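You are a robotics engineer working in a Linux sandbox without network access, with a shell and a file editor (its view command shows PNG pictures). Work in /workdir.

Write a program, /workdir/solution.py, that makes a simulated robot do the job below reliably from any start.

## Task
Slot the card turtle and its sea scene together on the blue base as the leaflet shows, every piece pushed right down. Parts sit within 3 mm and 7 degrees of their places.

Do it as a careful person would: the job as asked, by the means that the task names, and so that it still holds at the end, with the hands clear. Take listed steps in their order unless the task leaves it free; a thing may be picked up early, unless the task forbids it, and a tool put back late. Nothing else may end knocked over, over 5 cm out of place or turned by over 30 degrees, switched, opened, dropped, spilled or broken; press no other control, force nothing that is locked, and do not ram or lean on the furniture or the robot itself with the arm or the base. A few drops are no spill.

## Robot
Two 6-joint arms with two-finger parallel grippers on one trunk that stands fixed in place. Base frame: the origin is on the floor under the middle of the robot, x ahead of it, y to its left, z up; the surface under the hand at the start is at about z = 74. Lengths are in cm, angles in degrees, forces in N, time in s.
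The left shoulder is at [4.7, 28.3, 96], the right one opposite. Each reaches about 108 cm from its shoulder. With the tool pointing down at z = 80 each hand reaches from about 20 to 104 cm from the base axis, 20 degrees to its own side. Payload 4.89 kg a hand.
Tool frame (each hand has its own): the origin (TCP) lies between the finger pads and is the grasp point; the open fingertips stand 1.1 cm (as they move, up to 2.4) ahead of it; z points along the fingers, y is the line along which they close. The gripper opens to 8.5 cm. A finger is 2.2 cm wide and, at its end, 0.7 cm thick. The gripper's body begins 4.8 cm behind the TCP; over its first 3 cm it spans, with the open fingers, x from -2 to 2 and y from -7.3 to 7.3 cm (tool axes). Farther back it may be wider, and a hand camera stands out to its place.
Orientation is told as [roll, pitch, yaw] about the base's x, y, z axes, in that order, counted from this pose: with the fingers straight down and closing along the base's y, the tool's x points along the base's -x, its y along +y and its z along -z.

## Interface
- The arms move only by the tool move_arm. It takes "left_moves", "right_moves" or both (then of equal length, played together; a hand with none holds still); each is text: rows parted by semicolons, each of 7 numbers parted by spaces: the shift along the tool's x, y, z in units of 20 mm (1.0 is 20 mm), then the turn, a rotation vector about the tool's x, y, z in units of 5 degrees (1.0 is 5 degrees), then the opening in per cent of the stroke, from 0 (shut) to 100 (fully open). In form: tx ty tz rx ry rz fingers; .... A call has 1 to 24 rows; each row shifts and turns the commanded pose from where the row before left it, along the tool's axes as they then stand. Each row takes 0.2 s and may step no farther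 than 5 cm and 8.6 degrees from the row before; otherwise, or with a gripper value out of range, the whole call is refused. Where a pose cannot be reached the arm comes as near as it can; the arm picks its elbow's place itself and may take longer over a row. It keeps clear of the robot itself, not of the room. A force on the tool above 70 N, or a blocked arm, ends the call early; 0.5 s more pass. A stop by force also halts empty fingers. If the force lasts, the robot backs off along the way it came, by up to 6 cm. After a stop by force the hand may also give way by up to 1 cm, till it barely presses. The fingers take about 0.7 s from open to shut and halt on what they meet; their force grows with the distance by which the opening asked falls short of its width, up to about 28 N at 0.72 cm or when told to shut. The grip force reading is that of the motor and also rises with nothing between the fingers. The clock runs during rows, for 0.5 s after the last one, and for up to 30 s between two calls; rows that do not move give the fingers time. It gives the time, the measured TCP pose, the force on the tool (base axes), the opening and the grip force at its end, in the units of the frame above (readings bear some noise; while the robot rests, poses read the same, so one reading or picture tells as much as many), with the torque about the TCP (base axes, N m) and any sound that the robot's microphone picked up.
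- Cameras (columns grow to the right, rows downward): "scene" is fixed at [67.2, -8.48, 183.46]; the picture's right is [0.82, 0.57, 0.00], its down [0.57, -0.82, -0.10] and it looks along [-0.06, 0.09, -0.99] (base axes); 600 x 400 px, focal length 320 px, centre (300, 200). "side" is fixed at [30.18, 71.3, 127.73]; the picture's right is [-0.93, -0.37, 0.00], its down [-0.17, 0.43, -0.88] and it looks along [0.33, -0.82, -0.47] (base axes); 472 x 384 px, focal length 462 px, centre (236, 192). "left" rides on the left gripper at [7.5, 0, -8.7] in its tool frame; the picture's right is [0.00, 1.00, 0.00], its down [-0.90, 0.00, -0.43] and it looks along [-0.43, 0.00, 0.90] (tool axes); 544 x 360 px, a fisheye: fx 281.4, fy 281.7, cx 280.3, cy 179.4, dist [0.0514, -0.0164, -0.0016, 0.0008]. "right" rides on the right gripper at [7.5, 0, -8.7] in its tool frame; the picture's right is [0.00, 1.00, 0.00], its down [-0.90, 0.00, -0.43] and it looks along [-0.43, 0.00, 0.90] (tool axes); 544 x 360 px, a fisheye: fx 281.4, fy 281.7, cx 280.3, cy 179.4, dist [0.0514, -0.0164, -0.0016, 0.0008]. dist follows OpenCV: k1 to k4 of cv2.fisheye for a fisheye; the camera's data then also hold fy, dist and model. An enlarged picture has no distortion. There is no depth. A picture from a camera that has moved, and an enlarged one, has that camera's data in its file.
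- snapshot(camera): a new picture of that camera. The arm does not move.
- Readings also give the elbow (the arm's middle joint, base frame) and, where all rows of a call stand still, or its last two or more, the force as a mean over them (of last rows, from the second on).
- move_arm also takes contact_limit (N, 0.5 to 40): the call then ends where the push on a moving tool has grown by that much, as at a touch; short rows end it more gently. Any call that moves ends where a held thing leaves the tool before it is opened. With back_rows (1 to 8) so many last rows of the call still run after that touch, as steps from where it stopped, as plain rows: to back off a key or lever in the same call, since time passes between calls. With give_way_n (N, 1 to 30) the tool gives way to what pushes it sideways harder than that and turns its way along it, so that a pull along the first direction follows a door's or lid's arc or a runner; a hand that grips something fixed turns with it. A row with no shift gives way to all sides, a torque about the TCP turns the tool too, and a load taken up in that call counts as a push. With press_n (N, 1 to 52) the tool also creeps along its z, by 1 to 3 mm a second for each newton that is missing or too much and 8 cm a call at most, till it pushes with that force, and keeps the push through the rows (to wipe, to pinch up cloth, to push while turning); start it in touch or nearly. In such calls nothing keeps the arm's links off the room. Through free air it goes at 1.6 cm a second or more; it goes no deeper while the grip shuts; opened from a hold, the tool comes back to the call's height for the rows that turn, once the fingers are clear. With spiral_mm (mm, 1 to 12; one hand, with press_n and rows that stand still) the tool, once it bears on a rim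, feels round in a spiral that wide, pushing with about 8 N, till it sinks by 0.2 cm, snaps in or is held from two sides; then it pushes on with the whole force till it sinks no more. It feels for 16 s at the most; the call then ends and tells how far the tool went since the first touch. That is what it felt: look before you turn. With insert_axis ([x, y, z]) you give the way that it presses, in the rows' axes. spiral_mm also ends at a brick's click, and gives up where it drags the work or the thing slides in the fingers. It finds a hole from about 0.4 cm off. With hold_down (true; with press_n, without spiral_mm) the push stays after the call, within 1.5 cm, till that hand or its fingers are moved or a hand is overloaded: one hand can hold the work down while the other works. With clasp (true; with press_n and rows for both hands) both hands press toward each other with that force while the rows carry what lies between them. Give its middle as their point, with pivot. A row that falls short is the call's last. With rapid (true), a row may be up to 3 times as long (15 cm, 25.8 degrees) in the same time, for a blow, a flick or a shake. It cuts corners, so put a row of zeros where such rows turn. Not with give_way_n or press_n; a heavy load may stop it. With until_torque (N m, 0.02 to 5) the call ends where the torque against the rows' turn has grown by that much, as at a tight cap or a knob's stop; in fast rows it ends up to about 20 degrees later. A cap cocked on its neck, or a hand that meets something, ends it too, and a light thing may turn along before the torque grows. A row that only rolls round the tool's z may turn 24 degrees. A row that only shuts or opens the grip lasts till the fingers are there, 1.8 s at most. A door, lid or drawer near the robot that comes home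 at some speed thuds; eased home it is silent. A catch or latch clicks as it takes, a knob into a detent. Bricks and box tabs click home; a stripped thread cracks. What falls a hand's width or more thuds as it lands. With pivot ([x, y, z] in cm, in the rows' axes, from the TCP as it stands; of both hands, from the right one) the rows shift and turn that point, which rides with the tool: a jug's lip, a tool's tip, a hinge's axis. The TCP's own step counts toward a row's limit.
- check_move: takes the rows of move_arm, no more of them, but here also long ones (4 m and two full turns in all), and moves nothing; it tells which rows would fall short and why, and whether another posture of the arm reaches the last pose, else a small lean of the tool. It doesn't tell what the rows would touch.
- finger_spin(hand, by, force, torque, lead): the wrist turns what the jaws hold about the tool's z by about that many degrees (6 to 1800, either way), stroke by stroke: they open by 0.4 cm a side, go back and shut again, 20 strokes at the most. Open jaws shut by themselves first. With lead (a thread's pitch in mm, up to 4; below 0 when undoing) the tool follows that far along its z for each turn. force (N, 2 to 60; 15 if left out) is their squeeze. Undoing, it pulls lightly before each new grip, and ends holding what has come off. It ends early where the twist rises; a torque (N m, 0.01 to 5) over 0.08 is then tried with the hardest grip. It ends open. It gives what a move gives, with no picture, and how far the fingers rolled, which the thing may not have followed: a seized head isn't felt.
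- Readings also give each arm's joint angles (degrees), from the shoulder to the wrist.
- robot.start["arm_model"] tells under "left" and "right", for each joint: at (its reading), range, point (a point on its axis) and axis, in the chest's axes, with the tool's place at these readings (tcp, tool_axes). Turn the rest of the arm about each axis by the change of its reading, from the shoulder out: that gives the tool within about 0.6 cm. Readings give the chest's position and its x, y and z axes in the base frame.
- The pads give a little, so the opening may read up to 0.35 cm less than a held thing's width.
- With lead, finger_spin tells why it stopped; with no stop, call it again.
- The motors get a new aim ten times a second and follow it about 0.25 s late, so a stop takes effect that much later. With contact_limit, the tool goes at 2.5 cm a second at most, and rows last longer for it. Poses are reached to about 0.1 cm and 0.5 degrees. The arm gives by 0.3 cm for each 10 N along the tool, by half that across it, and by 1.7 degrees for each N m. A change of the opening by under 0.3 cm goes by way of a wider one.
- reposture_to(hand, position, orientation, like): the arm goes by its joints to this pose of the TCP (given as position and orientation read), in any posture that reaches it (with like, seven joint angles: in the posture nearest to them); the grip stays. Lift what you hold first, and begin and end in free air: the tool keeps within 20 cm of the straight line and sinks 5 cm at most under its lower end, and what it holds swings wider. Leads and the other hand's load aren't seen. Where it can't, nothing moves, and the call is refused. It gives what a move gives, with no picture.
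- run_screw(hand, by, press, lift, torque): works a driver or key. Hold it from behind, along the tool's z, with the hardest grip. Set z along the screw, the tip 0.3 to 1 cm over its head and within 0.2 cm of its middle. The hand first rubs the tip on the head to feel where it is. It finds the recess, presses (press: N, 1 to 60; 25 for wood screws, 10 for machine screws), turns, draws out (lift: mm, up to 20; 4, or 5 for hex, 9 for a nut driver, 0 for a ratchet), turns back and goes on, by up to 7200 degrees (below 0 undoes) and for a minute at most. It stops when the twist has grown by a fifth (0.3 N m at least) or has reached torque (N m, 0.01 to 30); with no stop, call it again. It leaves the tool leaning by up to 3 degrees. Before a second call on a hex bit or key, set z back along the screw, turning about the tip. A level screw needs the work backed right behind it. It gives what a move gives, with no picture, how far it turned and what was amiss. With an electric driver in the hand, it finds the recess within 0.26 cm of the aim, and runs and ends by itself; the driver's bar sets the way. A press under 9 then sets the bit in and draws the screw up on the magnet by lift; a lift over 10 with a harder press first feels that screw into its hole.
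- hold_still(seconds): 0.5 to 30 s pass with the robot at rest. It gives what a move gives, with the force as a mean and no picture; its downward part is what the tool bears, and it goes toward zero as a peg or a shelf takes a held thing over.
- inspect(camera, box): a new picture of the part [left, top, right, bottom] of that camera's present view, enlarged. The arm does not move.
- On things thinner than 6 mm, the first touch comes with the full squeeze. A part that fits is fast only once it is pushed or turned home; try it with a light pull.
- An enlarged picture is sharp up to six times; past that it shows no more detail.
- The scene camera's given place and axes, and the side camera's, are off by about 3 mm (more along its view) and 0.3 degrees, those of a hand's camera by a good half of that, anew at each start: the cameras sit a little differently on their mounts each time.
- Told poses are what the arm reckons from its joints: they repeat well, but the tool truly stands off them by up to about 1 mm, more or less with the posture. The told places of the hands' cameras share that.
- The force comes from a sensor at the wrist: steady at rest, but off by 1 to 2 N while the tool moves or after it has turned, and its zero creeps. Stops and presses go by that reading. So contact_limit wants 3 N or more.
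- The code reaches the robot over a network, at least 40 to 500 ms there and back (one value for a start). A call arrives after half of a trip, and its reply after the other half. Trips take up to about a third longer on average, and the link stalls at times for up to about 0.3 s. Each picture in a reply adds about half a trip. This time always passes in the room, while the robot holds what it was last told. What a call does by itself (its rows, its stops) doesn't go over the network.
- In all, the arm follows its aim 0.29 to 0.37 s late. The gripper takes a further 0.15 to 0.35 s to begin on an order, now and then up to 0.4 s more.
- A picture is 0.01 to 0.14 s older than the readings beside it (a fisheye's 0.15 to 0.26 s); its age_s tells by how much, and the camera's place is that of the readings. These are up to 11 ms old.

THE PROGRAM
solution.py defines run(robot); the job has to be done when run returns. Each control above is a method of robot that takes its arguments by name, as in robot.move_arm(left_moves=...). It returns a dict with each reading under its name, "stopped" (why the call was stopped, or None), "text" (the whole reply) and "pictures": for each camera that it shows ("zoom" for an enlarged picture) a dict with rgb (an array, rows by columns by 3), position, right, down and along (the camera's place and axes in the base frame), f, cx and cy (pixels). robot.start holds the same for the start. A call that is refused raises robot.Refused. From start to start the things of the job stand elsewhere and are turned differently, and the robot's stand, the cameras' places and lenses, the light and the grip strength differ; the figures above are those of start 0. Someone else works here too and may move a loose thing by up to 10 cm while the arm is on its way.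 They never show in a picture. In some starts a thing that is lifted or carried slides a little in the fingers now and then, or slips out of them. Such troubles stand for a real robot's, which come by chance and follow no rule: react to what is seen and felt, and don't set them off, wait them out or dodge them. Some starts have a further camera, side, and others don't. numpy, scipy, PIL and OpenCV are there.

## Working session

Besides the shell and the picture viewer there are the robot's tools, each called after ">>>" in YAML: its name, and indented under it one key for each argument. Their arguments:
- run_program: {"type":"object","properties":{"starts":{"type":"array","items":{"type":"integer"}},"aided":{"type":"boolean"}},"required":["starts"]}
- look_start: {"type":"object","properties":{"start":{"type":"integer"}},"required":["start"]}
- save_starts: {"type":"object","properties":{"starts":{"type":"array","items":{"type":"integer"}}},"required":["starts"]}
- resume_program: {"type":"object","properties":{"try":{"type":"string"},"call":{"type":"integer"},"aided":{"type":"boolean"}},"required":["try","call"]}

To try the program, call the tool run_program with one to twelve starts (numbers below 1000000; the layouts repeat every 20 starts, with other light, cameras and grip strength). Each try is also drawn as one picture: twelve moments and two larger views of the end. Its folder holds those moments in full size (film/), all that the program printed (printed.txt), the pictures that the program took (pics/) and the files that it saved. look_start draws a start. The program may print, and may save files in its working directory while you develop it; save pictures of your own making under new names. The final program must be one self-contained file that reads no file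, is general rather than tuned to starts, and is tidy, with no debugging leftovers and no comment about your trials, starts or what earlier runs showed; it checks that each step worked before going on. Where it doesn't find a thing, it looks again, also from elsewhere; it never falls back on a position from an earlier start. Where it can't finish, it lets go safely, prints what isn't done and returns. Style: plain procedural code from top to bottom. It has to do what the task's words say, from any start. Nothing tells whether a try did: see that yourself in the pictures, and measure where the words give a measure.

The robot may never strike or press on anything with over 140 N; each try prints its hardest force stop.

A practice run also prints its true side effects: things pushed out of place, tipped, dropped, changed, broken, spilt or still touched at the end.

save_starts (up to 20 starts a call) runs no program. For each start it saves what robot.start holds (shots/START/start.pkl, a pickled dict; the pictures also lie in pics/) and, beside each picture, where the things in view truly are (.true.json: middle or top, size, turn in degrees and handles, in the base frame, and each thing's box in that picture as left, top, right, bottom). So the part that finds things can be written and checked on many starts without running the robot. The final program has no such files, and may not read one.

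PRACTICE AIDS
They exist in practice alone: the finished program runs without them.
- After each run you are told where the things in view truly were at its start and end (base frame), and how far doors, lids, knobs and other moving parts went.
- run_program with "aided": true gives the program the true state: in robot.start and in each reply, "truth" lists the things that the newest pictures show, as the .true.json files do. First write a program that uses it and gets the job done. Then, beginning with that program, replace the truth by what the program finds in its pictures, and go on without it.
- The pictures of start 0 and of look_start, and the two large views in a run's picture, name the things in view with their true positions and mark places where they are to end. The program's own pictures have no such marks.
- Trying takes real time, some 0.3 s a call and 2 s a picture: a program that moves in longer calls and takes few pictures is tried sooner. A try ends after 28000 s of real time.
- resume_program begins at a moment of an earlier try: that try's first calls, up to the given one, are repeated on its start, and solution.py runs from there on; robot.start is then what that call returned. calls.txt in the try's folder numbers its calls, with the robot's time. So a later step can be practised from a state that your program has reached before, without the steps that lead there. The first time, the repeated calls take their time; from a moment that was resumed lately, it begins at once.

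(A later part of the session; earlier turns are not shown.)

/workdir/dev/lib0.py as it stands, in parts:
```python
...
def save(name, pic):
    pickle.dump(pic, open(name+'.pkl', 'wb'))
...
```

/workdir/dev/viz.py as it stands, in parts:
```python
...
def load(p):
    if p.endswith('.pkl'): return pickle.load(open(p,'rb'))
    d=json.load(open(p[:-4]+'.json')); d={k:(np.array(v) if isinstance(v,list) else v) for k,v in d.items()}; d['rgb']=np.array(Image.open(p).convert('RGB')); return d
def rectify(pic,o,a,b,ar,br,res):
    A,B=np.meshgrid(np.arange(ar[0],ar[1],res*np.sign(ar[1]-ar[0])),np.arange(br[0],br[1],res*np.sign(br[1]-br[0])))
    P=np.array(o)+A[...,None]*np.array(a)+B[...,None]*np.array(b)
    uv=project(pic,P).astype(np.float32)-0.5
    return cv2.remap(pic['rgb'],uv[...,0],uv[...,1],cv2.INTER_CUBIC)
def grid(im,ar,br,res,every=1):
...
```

>>> run_program:
  starts: [1,2]
  aided: true

```text
start 1: the program ran to its end; ended at 62 s after 27 calls; force stops 0; side effects: st head0 is still touched; picture: runs/010_start1/film.png
truly, at the start (base frame, cm): long shell rib middle [70.6, 34.9, 79.2], turned -90.0 degrees; short shell rib middle [59.0, 34.7, 78.9], turned -90.0 degrees; short shell rib middle [59.0, -30.7, 78.9], turned -90.0 degrees; large shell arch middle [64.8, 34.7, 78.7], turned -90.0 degrees; medium shell arch middle [53.2, 35.3, 78.5], turned -90.0 degrees; medium shell arch middle [53.2, -30.3, 78.5], turned -90.0 degrees; small shell arch middle [47.4, 34.3, 78.0], turned -90.0 degrees; small shell arch middle [47.4, -29.9, 78.0], turned -90.0 degrees; turtle head middle [64.8, 23.7, 78.9], turned -90.0 degrees; turtle tail middle [47.4, -21.3, 77.4], turned -90.0 degrees; large flipper middle [53.2, 24.0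, 77.6], turned -90.0 degrees; large flipper middle [64.8, -23.5, 77.6], turned -90.0 degrees; small flipper middle [47.4, 25.3, 77.2], turned -90.0 degrees; small flipper middle [53.2, -20.0, 77.2], turned -90.0 degrees; seaweed frond middle [70.6, 21.7, 80.7], turned -90.0 degrees; seaweed frond middle [70.6, -20.3, 80.7], turned -90.0 degrees
truly, at the end (base frame, cm): long shell rib middle [70.6, 34.9, 79.2], turned -90.0 degrees; short shell rib middle [59.0, 34.7, 78.9], turned -90.0 degrees; short shell rib middle [59.0, -30.7, 78.9], turned -90.0 degrees; large shell arch middle [64.8, 34.7, 78.7], turned -90.0 degrees; medium shell arch middle [53.2, 35.3, 78.5], turned -90.0 degrees; medium shell arch middle [53.2, -30.3, 78.5], turned -90.0 degrees; small shell arch middle [47.4, 34.3, 78.0], turned -90.0 degrees; small shell arch middle [47.4, -29.9, 78.0], turned -90.0 degrees; turtle head middle [58.2, 13.0, 80.5], turned -90.0 degrees; turtle tail middle [47.4, -21.3, 77.4], turned -90.0 degrees; large flipper middle [53.2, 24.0, 77.6], turned -90.0 degrees; large flipper middle [64.8, -23.5, 77.6], turned -90.0 degrees; small flipper middle [47.4, 25.3, 77.2], turned -90.0 degrees; small flipper middle [53.2, -20.0, 77.2], turned -90.0 degrees; seaweed frond middle [70.6, 21.7, 80.7], turned -90.0 degrees; seaweed frond middle [70.6, -20.3, 80.7], turned -90.0 degrees
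wall 1797985274.668546
[0, 0] {'press_n': 8} 1 [-0.09 -0.06  1.35] -> [-0.09 -0.04  1.02] [0.0, -0.2, -90.0] [-0.6, -5.0, -2.4] 1.1 None []
   after 2 up [0.   0.   1.98]
[0.12, 0] {'press_n': 8} 1 [0.11 0.11 1.4 ] -> [0.1  0.1  1.01] [0.2, 0.3, -90.0] [-0.5, -4.7, -1.9] 1.0 None []
   after 2 up [0.01 0.01 1.99]
[0.12, 0] {'press_n': 8, 'give_way_n': 2} 3 [ 0.18 -0.07  1.4 ] -> [ 0.17 -0.19  0.92] [0.1, 0.0, -90.0] [-2.6, -1.2, 13.6] 1.5 None []
   after 2 up [-0.03 -0.09  1.37]
[-0.12, 0.15] {'press_n': 8, 'give_way_n': 2} 10 [-0.14  0.19  1.4 ] -> [-0.11 -0.02 -0.02] [-0.2, 0.3, -90.0] [-0.8, -1.1, 8.0] 2.9 None []
   after 2 up [-0.06 -0.11  1.66]
[0.3, 0] {'press_n': 8, 'give_way_n': 2} 3 [0.32 0.02 1.32] -> [ 0.31 -0.13  0.96] [0.3, 0.1, -90.0] [-2.2, -1.1, 13.3] 1.4 None []
   after 2 up [-0.03 -0.01  1.25]
[0.3, 0] {'press_n': 8, 'spiral_mm': 4} 1 [ 0.31 -0.02  1.45] -> [-0.06  0.13 -0.04] [-0.1, 0.0, -89.9] [-1.0, -4.6, -1.6] 8.8 stopped in row 1 (left hand): it sank and bears again, or is held from two sides; the commanded pose is now the measured one ['the left tool went since the first touch: [-0.39, 0.16, -0.97]', 'stopped in row 1 (left hand): it sank and bears again, or is held from two sides; the commanded pose is now the measured one']
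   after 2 up [-0.01 -0.02  1.93]
[0, 0] {'press_n': 8, 'spiral_mm': 4} 1 [-0.02  0.06  1.51] -> [-0.47  0.32 -0.15] [1.5, -0.8, -90.6] [6.7, -12.4, 6.0] 18.7 None ['the left tool went since the first touch: [-0.48, 0.27, -0.11]']
   after 2 up [-0.36  0.27  1.46]
wall 1797985406.5958624

start 2: the program ran to its end; ended at 42 s after 27 calls; force stops 0; side effects: st head0 is still touched; picture: runs/010_start2/film.png
truly, at the start (base frame, cm): long shell rib middle [75.6, 39.9, 79.2], turned -90.0 degrees; short shell rib middle [64.0, 39.7, 78.9], turned -90.0 degrees; short shell rib middle [64.0, -25.7, 78.9], turned -90.0 degrees; large shell arch middle [69.8, 39.7, 78.7], turned -90.0 degrees; medium shell arch middle [58.2, 40.3, 78.5], turned -90.0 degrees; medium shell arch middle [58.2, -25.3, 78.5], turned -90.0 degrees; small shell arch middle [52.4, 39.3, 78.0], turned -90.0 degrees; small shell arch middle [52.4, -24.9, 78.0], turned -90.0 degrees; turtle head middle [69.8, 28.7, 78.9], turned -90.0 degrees; turtle tail middle [52.4, -16.3, 77.4], turned -90.0 degrees; large flipper middle [58.2, 29.1, 77.6], turned -90.0 degrees; large flipper middle [69.8, -18.4, 77.6], turned -90.0 degrees; small flipper middle [52.4, 30.3, 77.2], turned -90.0 degrees; small flipper middle [58.2, -15.0, 77.2], turned -90.0 degrees; seaweed frond middle [75.6, 26.7, 80.7], turned -90.0 degrees; seaweed frond middle [75.6, -15.3, 80.7], turned -90.0 degrees
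truly, at the end (base frame, cm): long shell rib middle [75.6, 39.9, 79.2], turned -90.0 degrees; short shell rib middle [64.0, 39.7, 78.9], turned -90.0 degrees; short shell rib middle [64.0, -25.7, 78.9], turned -90.0 degrees; large shell arch middle [69.8, 39.7, 78.7], turned -90.0 degrees; medium shell arch middle [58.2, 40.3, 78.5], turned -90.0 degrees; medium shell arch middle [58.2, -25.3, 78.5], turned -90.0 degrees; small shell arch middle [52.4, 39.3, 78.0], turned -90.0 degrees; small shell arch middle [52.4, -24.9, 78.0], turned -90.0 degrees; turtle head middle [64.0, 17.5, 80.9], turned -90.0 degrees; turtle tail middle [52.4, -16.3, 77.4], turned -90.0 degrees; large flipper middle [58.2, 29.0, 77.6], turned -90.0 degrees; large flipper middle [69.8, -18.4, 77.6], turned -90.0 degrees; small flipper middle [52.4, 30.3, 77.2], turned -90.0 degrees; small flipper middle [58.2, -15.0, 77.2], turned -90.0 degrees; seaweed frond middle [75.6, 26.7, 80.7], turned -90.0 degrees; seaweed frond middle [75.6, -15.3, 80.7], turned -90.0 degrees
wall 1797985274.6576893
[0, 0] {'press_n': 8} 1 [-0.03  0.02  1.43] -> [-0.06  0.04  1.12] [0.1, 0.1, -90.3] [1.4, -3.9, 0.6] 0.9 None []
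   after 2 up [-0.04  0.    2.  ]
[0.12, 0] {'press_n': 8} 1 [ 0.16 -0.02  1.47] -> [ 0.18 -0.02  1.11] [0.0, 0.1, -89.8] [1.2, -3.3, 0.8] 0.9 None []
   after 2 up [-0.02 -0.01  1.99]
[0.12, 0] {'press_n': 8, 'give_way_n': 2} 3 [ 0.16 -0.01  1.44] -> [ 0.24 -0.13  0.95] [0.0, 0.1, -89.8] [0.4, -2.3, 7.5] 1.3 None []
   after 2 up [-0.06 -0.01  1.71]
[-0.12, 0.15] {'press_n': 8, 'give_way_n': 2} 10 [-0.1   0.23  1.39] -> [-0.02  0.05  0.35] [0.0, -0.1, -90.2] [2.3, -1.5, 0.2] 2.7 None []
   after 2 up [-0.03 -0.01  1.98]
[0.3, 0] {'press_n': 8, 'give_way_n': 2} 3 [0.29 0.02 1.45] -> [ 0.33 -0.1   0.97] [0.0, 0.1, -89.8] [-0.3, -2.5, 10.1] 1.4 None []
   after 2 up [0.   0.   1.54]
[0.3, 0] {'press_n': 8, 'spiral_mm': 4} 1 [0.25 0.06 1.47] -> [-0.02  0.06 -0.02] [0.2, 0.1, -89.8] [1.2, -4.0, 1.1] 7.6 stopped in row 1 (left hand): it sank and bears again, or is held from two sides; the commanded pose is now the measured one ['the left tool went since the first touch: [-0.33, 0.01, -0.97]', 'stopped in row 1 (left hand): it sank and bears again, or is held from two sides; the commanded pose is now the measured one']
   after 2 up [-0.02  0.01  1.98]
[0, 0] {'press_n': 8, 'spiral_mm': 4} 1 [ 0.05 -0.1   1.45] -> [ 0.07 -0.01 -0.02] [-0.5, 1.0, -90.3] [1.8, -2.7, 1.5] 4.0 stopped in row 1 (left hand): it sank and bears again, or is held from two sides; the commanded pose is now the measured one ['the left tool went since the first touch: [0.05, 0.0, -0.71]', 'stopped in row 1 (left hand): it sank and bears again, or is held from two sides; the commanded pose is now the measured one']
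   after 2 up [-0.03  0.01  2.  ]
wall 1797985369.2109578
```

```bash
cd /workdir; grep wall runs/01[01]*/printed.txt; head -8 runs/010*/printed.txt
```

```text
runs/010_start1/printed.txt:wall 1797985274.668546
runs/010_start1/printed.txt:wall 1797985406.5958624
runs/010_start2/printed.txt:wall 1797985274.6576893
runs/010_start2/printed.txt:wall 1797985369.2109578
==> runs/010_start1/printed.txt <==
wall 1797985274.668546
[0, 0] {'press_n': 8} 1 [-0.09 -0.06  1.35] -> [-0.09 -0.04  1.02] [0.0, -0.2, -90.0] [-0.6, -5.0, -2.4] 1.1 None []
   after 2 up [0.   0.   1.98]
[0.12, 0] {'press_n': 8} 1 [0.11 0.11 1.4 ] -> [0.1  0.1  1.01] [0.2, 0.3, -90.0] [-0.5, -4.7, -1.9] 1.0 None []
   after 2 up [0.01 0.01 1.99]
[0.12, 0] {'press_n': 8, 'give_way_n': 2} 3 [ 0.18 -0.07  1.4 ] -> [ 0.17 -0.19  0.92] [0.1, 0.0, -90.0] [-2.6, -1.2, 13.6] 1.5 None []
   after 2 up [-0.03 -0.09  1.37]
[-0.12, 0.15] {'press_n': 8, 'give_way_n': 2} 10 [-0.14  0.19  1.4 ] -> [-0.11 -0.02 -0.02] [-0.2, 0.3, -90.0] [-0.8, -1.1, 8.0] 2.9 None []

==> runs/010_start2/printed.txt <==
wall 1797985274.6576893
[0, 0] {'press_n': 8} 1 [-0.03  0.02  1.43] -> [-0.06  0.04  1.12] [0.1, 0.1, -90.3] [1.4, -3.9, 0.6] 0.9 None []
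   after 2 up [-0.04  0.    2.  ]
[0.12, 0] {'press_n': 8} 1 [ 0.16 -0.02  1.47] -> [ 0.18 -0.02  1.11] [0.0, 0.1, -89.8] [1.2, -3.3, 0.8] 0.9 None []
   after 2 up [-0.02 -0.01  1.99]
[0.12, 0] {'press_n': 8, 'give_way_n': 2} 3 [ 0.16 -0.01  1.44] -> [ 0.24 -0.13  0.95] [0.0, 0.1, -89.8] [0.4, -2.3, 7.5] 1.3 None []
   after 2 up [-0.06 -0.01  1.71]
[-0.12, 0.15] {'press_n': 8, 'give_way_n': 2} 10 [-0.1   0.23  1.39] -> [-0.02  0.05  0.35] [0.0, -0.1, -90.2] [2.3, -1.5, 0.2] 2.7 None []
```

```bash
cd /workdir; cat > dev/trace.py <<'E'
import sys; sys.path.insert(0,'/workdir/dev')
from viz import *
from scipy import ndimage as ndi
HE={'right':np.r_[-0.022,0.115,0.077,np.radians([-0.107,-0.046,-0.136])],'left':np.r_[-0.002,-0.031,0.082,np.radians([0.263,-0.039,0.094])]}
OFF={'right':np.array([-0.025,0.025,0.005]),'left':np.array([0.03,-0.02,0])}
def fix(p,h):
    e=HE[h]; M=np.array([p['right'],p['down'],p['along']]).T; q=dict(p); q['position']=p['position']+M@e[:3]+OFF[h]
    M=M@Rot.from_rotvec(e[3:6]).as_matrix(); q['right'],q['down'],q['along']=M.T; return q
SRC={'sarch':('left','b0',52.4,24.3),'march':('left','b1',58.2,25.3),'short':('left','b2',64,24.7),'larch':('left','b3',69.8,24.7),'long':('left','b4',75.6,24.9),
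'sflip':('left','s0',52.4,15.4),'lflip':('left','s1',58.2,14.5),'star':('left','s2',64,12.85),'head':('left','s3',69.8,13.25),'weed':('left','s4',75.6,11.7),
'tail':('right','s0',52.4,-31.0),'fish':('right','s2',64,-28.9),'coral':('right','b3',69.8,-41.3),'sign':('right','b4',75.6,-40.9)}
def face(nm,ar,br,res):
    h,f,x,y=SRC[nm]; return rectify(fix(load(f'runs/005_start0/{h}_{f}.pkl'),h),[x-0.15,y,76.3],[0,-1,0],[0,0,1],ar,br,res)
if __name__=='__main__':
    def g(nm,ar,br,res): return grid(np.clip(face(nm,ar,br,res)*(1.5 if SRC[nm][0]=='right' else 1.2),0,255).astype('uint8'),ar,br,res)
    r=1/80
    A=np.hstack([g(n,a,(4.4,-0.4),r) for n,a in (('sflip',(-2.2,2.4)),('lflip',(-2.8,3.6)),('star',(-2.5,2.5)))])
    B=np.hstack([g(n,a,(4.4,-0.4),r) for n,a in (('tail',(-2.2,2.4)),('fish',(-3.2,3.2)),('coral',(-2.5,2.5)))])
    w=min(A.shape[1],B.shape[1]); Image.fromarray(np.vstack([A[:,:w],B[:,:w]])).save('pics/a.png')
    r=1/70
    Image.fromarray(np.hstack([g(n,a,(12,-0.4),r) for n,a in (('head',(-3.2,2.2)),('weed',(-2.8,2.8)),('sign',(-5.5,1.8)))])).save('pics/b.png')
E
python3 dev/trace.py
```

```text
(no output)
```

View /workdir/pics/a.png

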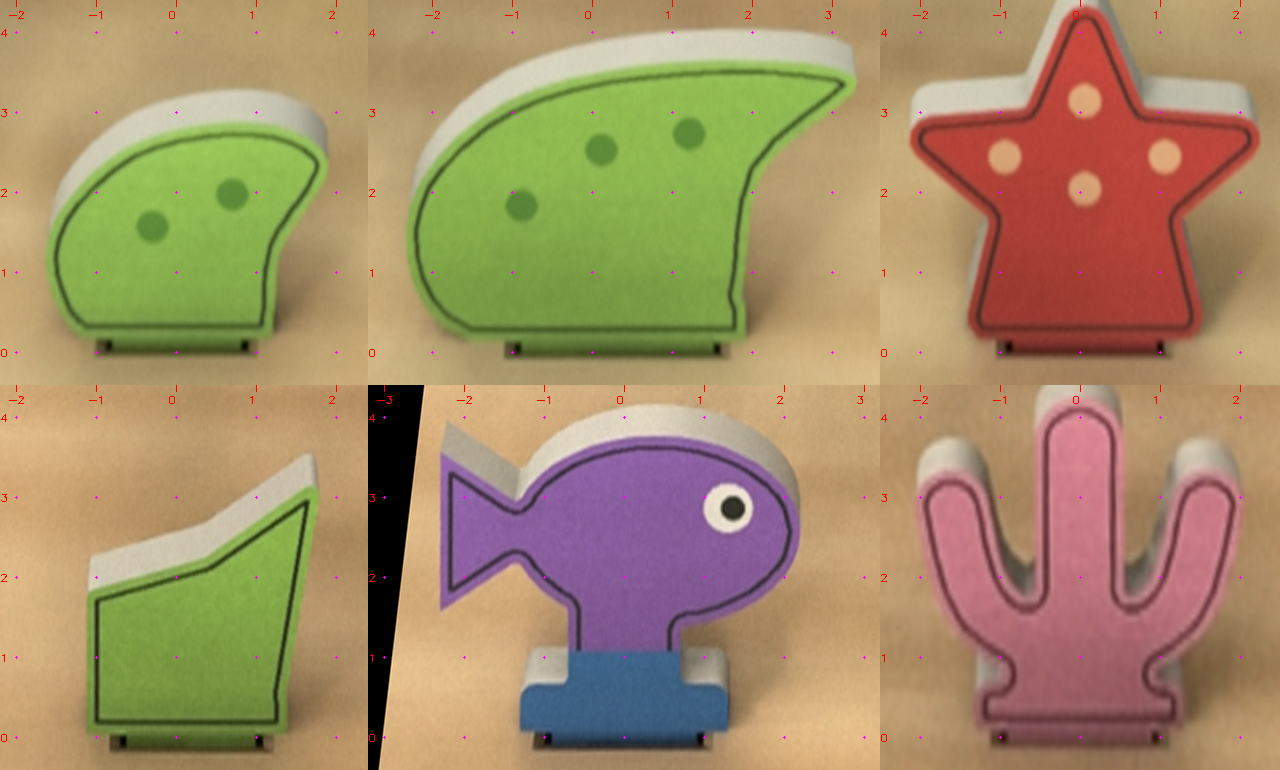

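View /workdir/pics/b.png

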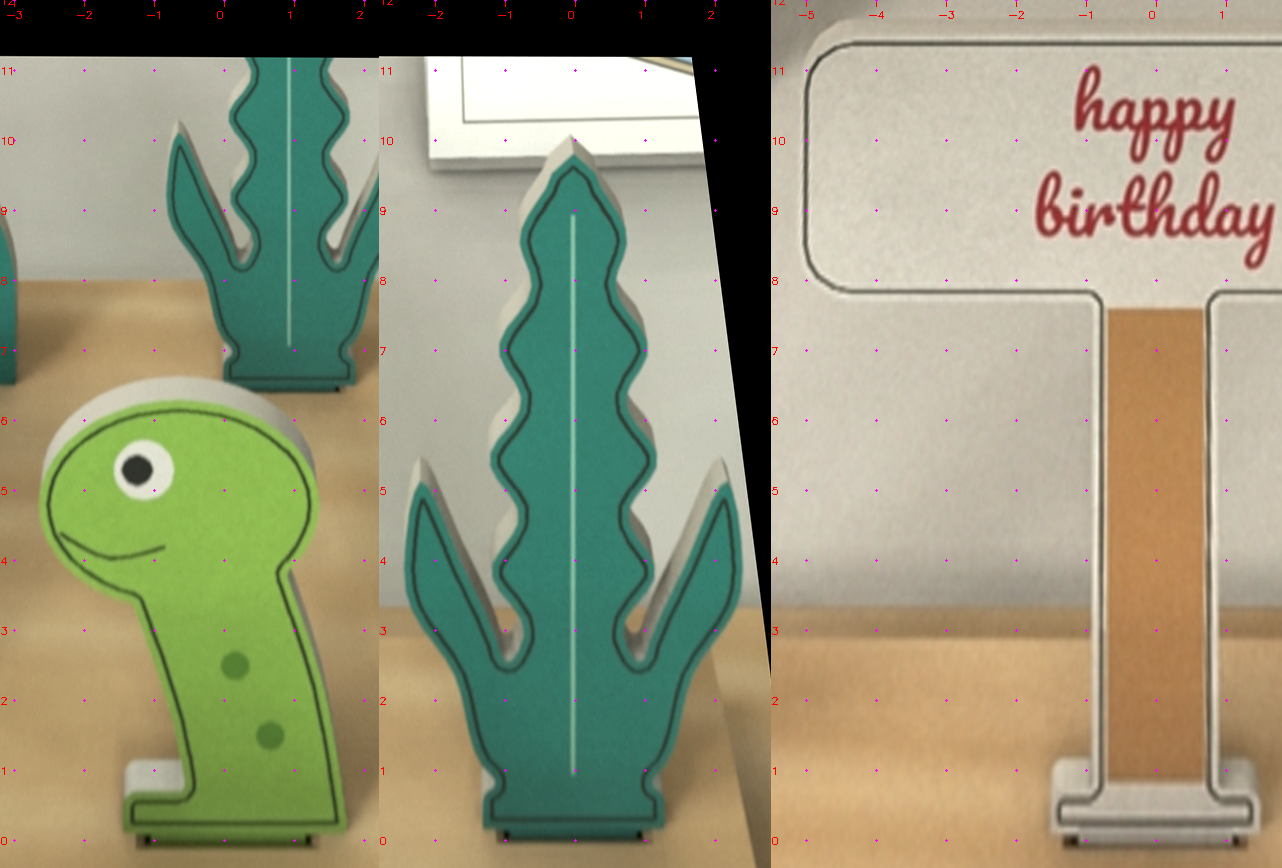

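```bash
cd /workdir; cat > dev/trace2.py <<'E'
from trace import *
res=0.01
TAB={'sflip':0.01,'lflip':0.32,'star':0.05,'tail':0.19,'fish':-0.01,'coral':0.0,'head':0.04,'weed':-0.02,'sign':0.0}
SEED={'sflip':(0,.8),'lflip':(0,.8),'star':(0,.8),'tail':(0,.8),'fish':(0,2.5),'coral':(0,1),'head':(0.5,.8),'weed':(0.4,.8),'sign':(3,9)}
out={}
for nm in TAB:
    ar=(-6,6);br=(12.2,-0.4); im=face(nm,ar,br,res); L=cv2.GaussianBlur(im.max(2).astype(np.float32),(0,0),1.2)
    cl=cv2.morphologyEx(L,cv2.MORPH_CLOSE,cv2.getStructuringElement(cv2.MORPH_ELLIPSE,(19,19))); D=(cl-L)/np.maximum(cl,1)
    px=lambda u,v:(int((br[0]-v)/res),int((u-ar[0])/res))
    wall=D>0.13
    if nm=='fish': wall[px(0,1.1)[0]-3:px(0,1.1)[0]+3]=True
    if nm=='sign': wall[px(0,8.4)[0]:, px(-.55,0)[1]:px(.55,0)[1]]&=False; wall[px(0,.5)[0]:]=(D>0.13)[px(0,.5)[0]:]
    if nm=='weed': wall[px(0,9.1)[0]:px(0,.7)[0], px(-.2,0)[1]:px(.2,0)[1]]=False
    lab,n=ndi.label(~wall); m=ndi.binary_fill_holes(lab==lab[px(*SEED[nm])])
    m=cv2.morphologyEx(m.astype('uint8'),cv2.MORPH_CLOSE,cv2.getStructuringElement(cv2.MORPH_ELLIPSE,(17,17))); m=ndi.binary_fill_holes(m).astype('uint8')
    m=cv2.dilate(m,cv2.getStructuringElement(cv2.MORPH_ELLIPSE,(9,9)))
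    c=max(cv2.findContours(m,cv2.RETR_EXTERNAL,cv2.CHAIN_APPROX_NONE)[0],key=len)
    c=cv2.approxPolyDP(c,3.0,True)[:,0].astype(float); P=np.c_[ar[0]+c[:,0]*res-TAB[nm],br[0]-c[:,1]*res]
    out[nm]=P; print(nm,len(P),P.min(0).round(2),P.max(0).round(2))
    print('   ',' '.join('%.2f,%.2f'%tuple(p) for p in P))
pickle.dump(out,open('dev/strokes.pkl','wb'))
r=1/60; rows=[]
for nm,w in (('long',8.2),('short',8.2)):
    rows.append(grid(face(nm,(-w,w),(7.4,-.3),r),(-w,w),(7.4,-.3),r))
A=np.vstack(rows); rows=[]; r=1/44
for k,nm,py in ((3,'larch',0),(4,'march',2.7),(6,'sarch',5.4)):
    p=fix(load(f'runs/009_start0/obs{k:02d}.pkl'),'right'); w=6.4
    rows.append(grid(np.clip(rectify(p,[64,-8+py-.15,76.3+7.5],[1,0,0],[0,0,1],(-w,w),(6.8,-.4),r)*1.3,0,255).astype('uint8'),(-w,w),(6.8,-.4),r))
B=np.vstack(rows); H=max(len(A),len(B)); pad=lambda X:np.pad(X,((0,H-len(X)),(0,0),(0,0)))
Image.fromarray(np.hstack([pad(A),pad(B)])).save('pics/a.png')
E
cd dev; sed -i "s#f'runs#f'/workdir/runs#; s#'pics/#'/workdir/pics/#; s#'dev/#'/workdir/dev/#" trace.py trace2.py; python3 trace2.py
```

```text
sflip 17 [-1.51  0.33] [1.74 2.72]
    1.72,2.40 1.42,2.61 0.93,2.72 0.08,2.65 -0.58,2.41 -1.08,2.02 -1.36,1.66 -1.47,1.42 -1.51,1.20 -1.49,0.97 -1.33,0.53 -1.19,0.37 -1.09,0.33 1.03,0.35 1.16,1.35 1.62,2.05 1.74,2.30
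lflip 20 [-2.51  0.3 ] [2.75 3.5 ]
    2.75,3.37 1.96,3.50 1.06,3.49 -0.08,3.38 -1.07,3.11 -1.69,2.76 -2.05,2.45 -2.35,2.07 -2.51,1.58 -2.50,1.18 -2.43,0.92 -2.21,0.55 -1.84,0.30 1.41,0.31 1.45,0.51 1.39,0.77 1.48,1.54 1.64,2.26 1.91,2.62 2.68,3.23
star 23 [-2.04  0.3 ] [2.04 4.18]
    -0.02,4.18 -0.13,4.10 -0.56,3.08 -0.68,2.93 -1.86,2.82 -1.98,2.78 -2.04,2.64 -1.94,2.50 -1.07,1.72 -1.08,1.46 -1.31,0.53 -1.28,0.33 1.21,0.30 1.30,0.35 1.33,0.45 1.08,1.49 1.08,1.72 2.02,2.58 2.04,2.71 1.88,2.82 0.68,2.94 0.54,3.14 0.12,4.13
tail 7 [-1.17  0.22] [1.41 2.87]
    1.41,2.87 1.33,2.87 0.25,2.11 -1.16,1.70 -1.17,0.22 1.04,0.22 1.04,0.60
fish 29 [-2.16  1.1 ] [2.07 3.6 ]
    2.07,2.60 1.91,3.01 1.44,3.38 0.72,3.60 0.08,3.60 -0.31,3.51 -0.67,3.36 -0.99,3.14 -1.13,2.93 -1.30,2.80 -1.50,2.85 -2.06,3.23 -2.14,3.23 -2.16,1.93 -2.06,1.91 -1.45,2.31 -1.27,2.32 -0.97,1.99 -0.59,1.69 -0.55,1.60 -0.54,1.11 0.52,1.10 0.56,1.13 0.57,1.38 0.67,1.51 1.19,1.64 1.55,1.81 1.81,2.01 2.01,2.29
coral 49 [-1.91  0.23] [1.89 4.09]
    -1.85,3.07 -1.91,2.96 -1.91,2.80 -1.68,1.82 -1.39,1.33 -0.84,0.90 -0.84,0.67 -0.97,0.55 -1.13,0.53 -1.18,0.46 -1.15,0.27 -0.91,0.23 1.07,0.24 1.14,0.28 1.14,0.49 0.89,0.59 0.80,0.71 0.79,0.83 0.89,0.99 1.34,1.30 1.64,1.79 1.89,2.83 1.89,2.95 1.80,3.09 1.55,3.18 1.34,3.06 1.26,2.88 1.06,1.99 0.94,1.78 0.68,1.58 0.50,1.64 0.40,1.80 0.40,3.71 0.34,3.90 0.21,4.01 0.02,4.09 -0.08,4.08 -0.25,4.00 -0.40,3.83 -0.41,1.87 -0.47,1.69 -0.63,1.59 -0.83,1.64 -1.00,1.84 -1.20,2.38 -1.29,2.90 -1.38,3.07 -1.55,3.18 -1.71,3.17
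head 32 [-2.55  0.27] [1.55 6.12]
    -1.79,5.87 -2.23,5.54 -2.47,5.17 -2.55,4.82 -2.48,4.42 -2.36,4.20 -2.04,3.86 -1.71,3.66 -1.33,3.53 -1.21,3.42 -0.65,1.79 -0.47,0.91 -0.47,0.73 -0.58,0.58 -0.73,0.53 -1.31,0.52 -1.35,0.45 -1.33,0.27 1.53,0.27 1.55,0.41 1.25,2.12 0.71,3.80 0.73,3.90 0.98,4.20 1.15,4.59 1.15,4.98 1.00,5.36 0.84,5.55 0.42,5.87 -0.14,6.08 -0.93,6.12 -1.41,6.03
weed 75 [-2.28  0.3 ] [2.28 9.59]
    -0.02,9.59 -0.19,9.46 -0.30,9.20 -0.61,8.72 -0.64,8.52 -0.51,8.17 -0.47,7.90 -0.56,7.61 -0.93,7.05 -0.92,6.93 -0.63,6.41 -0.63,6.20 -0.68,6.03 -1.02,5.57 -1.07,5.40 -0.68,4.81 -0.67,4.53 -1.04,3.81 -0.63,3.21 -0.58,2.99 -0.63,2.72 -0.72,2.55 -0.87,2.42 -0.97,2.41 -1.12,2.50 -2.12,4.77 -2.19,4.77 -2.22,4.70 -2.28,3.67 -2.14,3.24 -1.56,2.37 -1.31,1.37 -1.21,1.16 -1.01,0.93 -1.01,0.71 -1.17,0.52 -1.15,0.32 1.09,0.30 1.15,0.35 1.15,0.55 0.99,0.73 0.99,0.92 1.18,1.13 1.28,1.33 1.55,2.38 2.05,3.12 2.23,3.50 2.28,3.92 2.22,4.58 2.17,4.78 2.08,4.75 1.09,2.48 0.95,2.40 0.86,2.41 0.63,2.69 0.57,2.84 0.61,3.20 1.02,3.79 1.01,3.91 0.78,4.24 0.65,4.56 0.69,4.86 1.05,5.38 1.02,5.54 0.66,6.04 0.61,6.23 0.62,6.43 0.92,7.02 0.82,7.25 0.55,7.60 0.45,7.92 0.62,8.50 0.60,8.70 0.27,9.22 0.18,9.45
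sign 36 [-5.01  0.26] [ 4.97 11.37]
    -4.58,11.31 -4.83,11.13 -4.94,10.95 -4.99,10.72 -5.01,8.51 -4.96,8.28 -4.82,8.06 -4.59,7.91 -4.31,7.85 -0.97,7.85 -0.79,7.71 -0.77,0.78 -0.84,0.65 -0.98,0.54 -1.36,0.52 -1.37,0.31 -0.61,0.26 1.30,0.29 1.34,0.34 1.31,0.52 0.97,0.53 0.85,0.59 0.74,0.76 0.73,7.66 0.92,7.85 4.30,7.85 4.54,7.90 4.77,8.05 4.93,8.32 4.97,8.71 4.95,10.73 4.87,11.00 4.71,11.20 4.51,11.32 4.30,11.37 -4.36,11.37
```

View /workdir/pics/a.png

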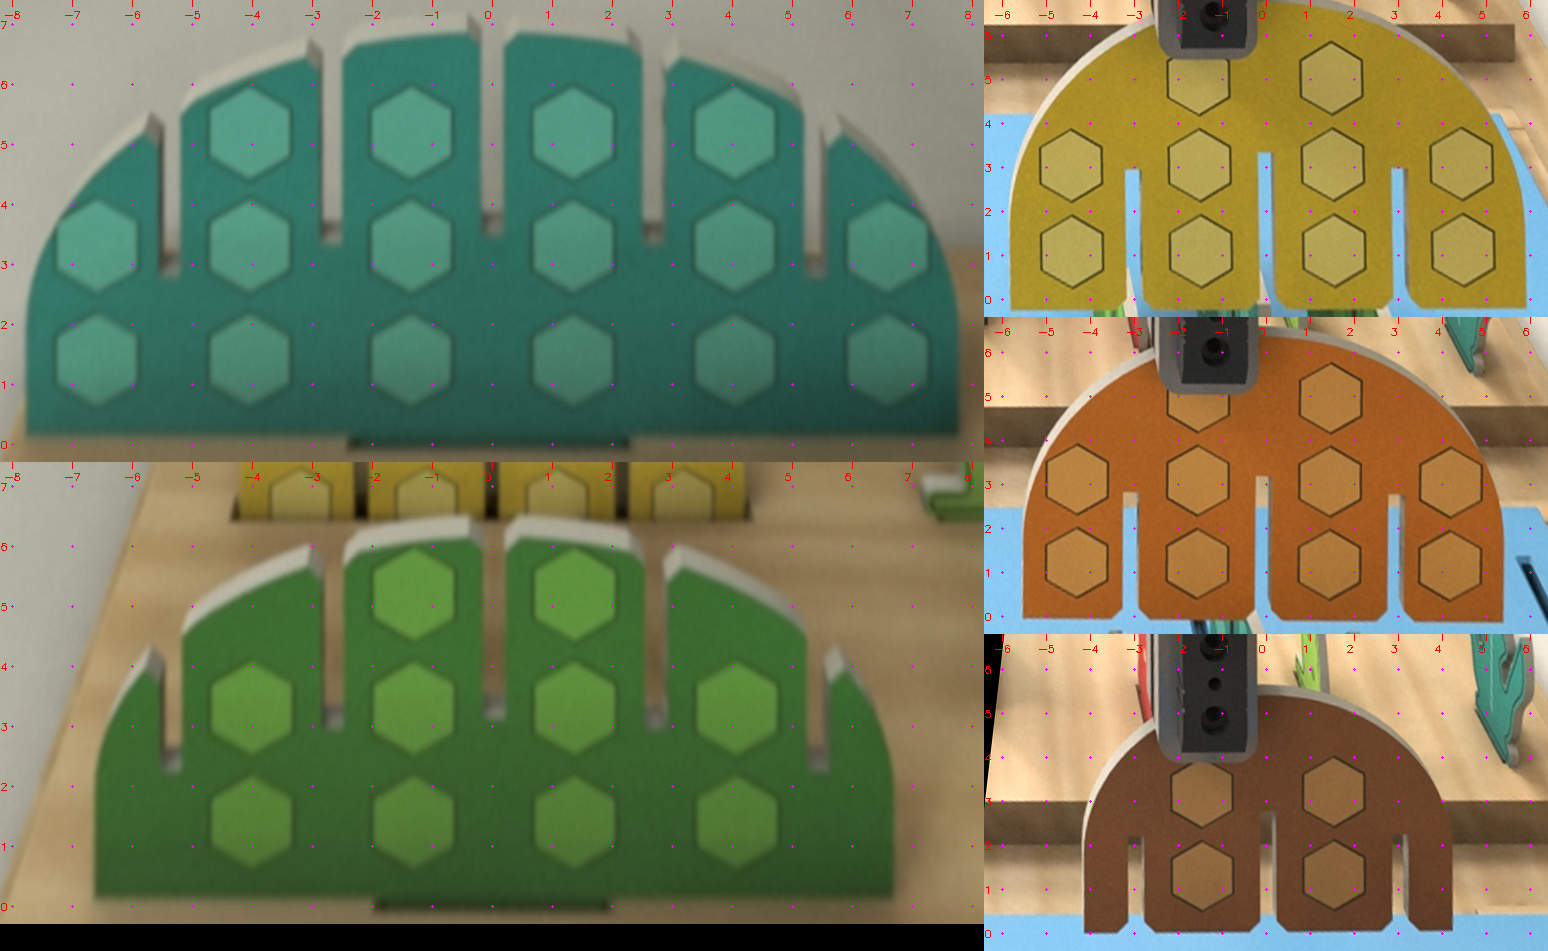

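```bash
cd /workdir; python3 - <<'E'
import pickle,numpy as np,cv2
S=pickle.load(open('dev/strokes.pkl','rb'))
for nm,P in S.items():
    dv={'fish':0.09}.get(nm,None)
    if dv is None: dv=P[:,1].min()+0.01-0.12
    P=P-[0,dv]; c=cv2.approxPolyDP((P*1000).astype(np.int32)[:,None],45,True)[:,0]/1000
    if nm in('star','coral','weed','sign'): c=c[c[:,0]>-0.06]
    print(nm,round(dv,2),' '.join('%.2f %.2f,'%tuple(p) for p in c))
import sys; sys.path.insert(0,'dev')
from trace import *
p=fix(load('runs/006_start0/right_4.pkl'),'right'); im=rectify(p,[64.03,-7.97,76.3],[0,-1,0],[1,0,0],(-14,14),(13,-13),0.05)
b=cv2.cvtColor(im,cv2.COLOR_RGB2HSV); m=(b[...,0]>92)&(b[...,0]<112)&(b[...,1]>60)
print(np.nonzero(m[220])[0][[0,-1]]*.05-14, 13-np.nonzero(m[:,340])[0][[0,-1]]*.05)
E
```

```text
sflip 0.22 1.72 2.18, 1.42 2.39, 0.93 2.50, 0.08 2.43, -0.58 2.19, -1.08 1.80, -1.47 1.20, -1.49 0.75, -1.33 0.31, -1.09 0.11, 1.03 0.13, 1.16 1.13, 1.74 2.08,
lflip 0.19 2.75 3.18, 1.96 3.31, 1.06 3.30, -0.08 3.19, -1.07 2.92, -1.69 2.57, -2.05 2.26, -2.35 1.88, -2.51 1.39, -2.43 0.73, -2.21 0.36, -1.84 0.11, 1.41 0.12, 1.45 0.32, 1.39 0.58, 1.48 1.35, 1.64 2.07, 1.91 2.43, 2.68 3.04,
star 0.19 -0.02 3.99, 1.21 0.11, 1.33 0.26, 1.08 1.53, 2.02 2.39, 2.04 2.52, 1.88 2.63, 0.68 2.75, 0.12 3.94,
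tail 0.11 1.41 2.76, 0.25 2.00, -1.16 1.59, -1.17 0.11, 1.04 0.11, 1.04 0.49,
fish 0.09 2.07 2.51, 1.91 2.92, 1.44 3.29, 0.72 3.51, 0.08 3.51, -0.67 3.27, -0.99 3.05, -1.30 2.71, -1.50 2.76, -2.14 3.14, -2.16 1.84, -2.06 1.82, -1.45 2.22, -1.27 2.23, -0.59 1.60, -0.54 1.02, 0.52 1.01, 0.57 1.29, 0.67 1.42, 1.19 1.55, 1.81 1.92, 2.01 2.20,
coral 0.12 1.14 0.16, 1.14 0.37, 0.89 0.47, 0.79 0.71, 0.89 0.87, 1.34 1.18, 1.64 1.67, 1.89 2.71, 1.80 2.97, 1.55 3.06, 1.34 2.94, 1.06 1.87, 0.94 1.66, 0.68 1.46, 0.50 1.52, 0.40 1.68, 0.40 3.59, 0.34 3.78, 0.21 3.89,
head 0.16 -1.79 5.71, -2.23 5.38, -2.47 5.01, -2.55 4.66, -2.48 4.26, -2.04 3.70, -1.21 3.26, -0.65 1.63, -0.47 0.57, -0.58 0.42, -1.31 0.36, -1.33 0.11, 1.53 0.11, 1.25 1.96, 0.71 3.64, 1.15 4.43, 1.15 4.82, 1.00 5.20, 0.42 5.71, -0.14 5.92, -0.93 5.96, -1.41 5.87,
weed 0.19 -0.02 9.40, 1.09 0.11, 1.15 0.16, 1.15 0.36, 0.99 0.54, 0.99 0.73, 1.28 1.14, 1.55 2.19, 2.23 3.31, 2.28 3.73, 2.17 4.59, 2.08 4.56, 1.09 2.29, 0.86 2.22, 0.63 2.50, 0.57 2.65, 0.61 3.01, 1.02 3.60, 0.65 4.37, 0.69 4.67, 1.05 5.19, 1.02 5.35, 0.66 5.85, 0.62 6.24, 0.92 6.83, 0.55 7.41, 0.45 7.73, 0.62 8.31, 0.60 8.51, 0.18 9.26,
sign 0.15 1.30 0.14, 1.31 0.37, 0.97 0.38, 0.74 0.61, 0.73 7.51, 0.92 7.70, 4.30 7.70, 4.54 7.75, 4.77 7.90, 4.93 8.17, 4.97 8.56, 4.95 10.58, 4.87 10.85, 4.71 11.05, 4.30 11.22,
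[-13.4  13.5] [ 11.3 -11.2]
```

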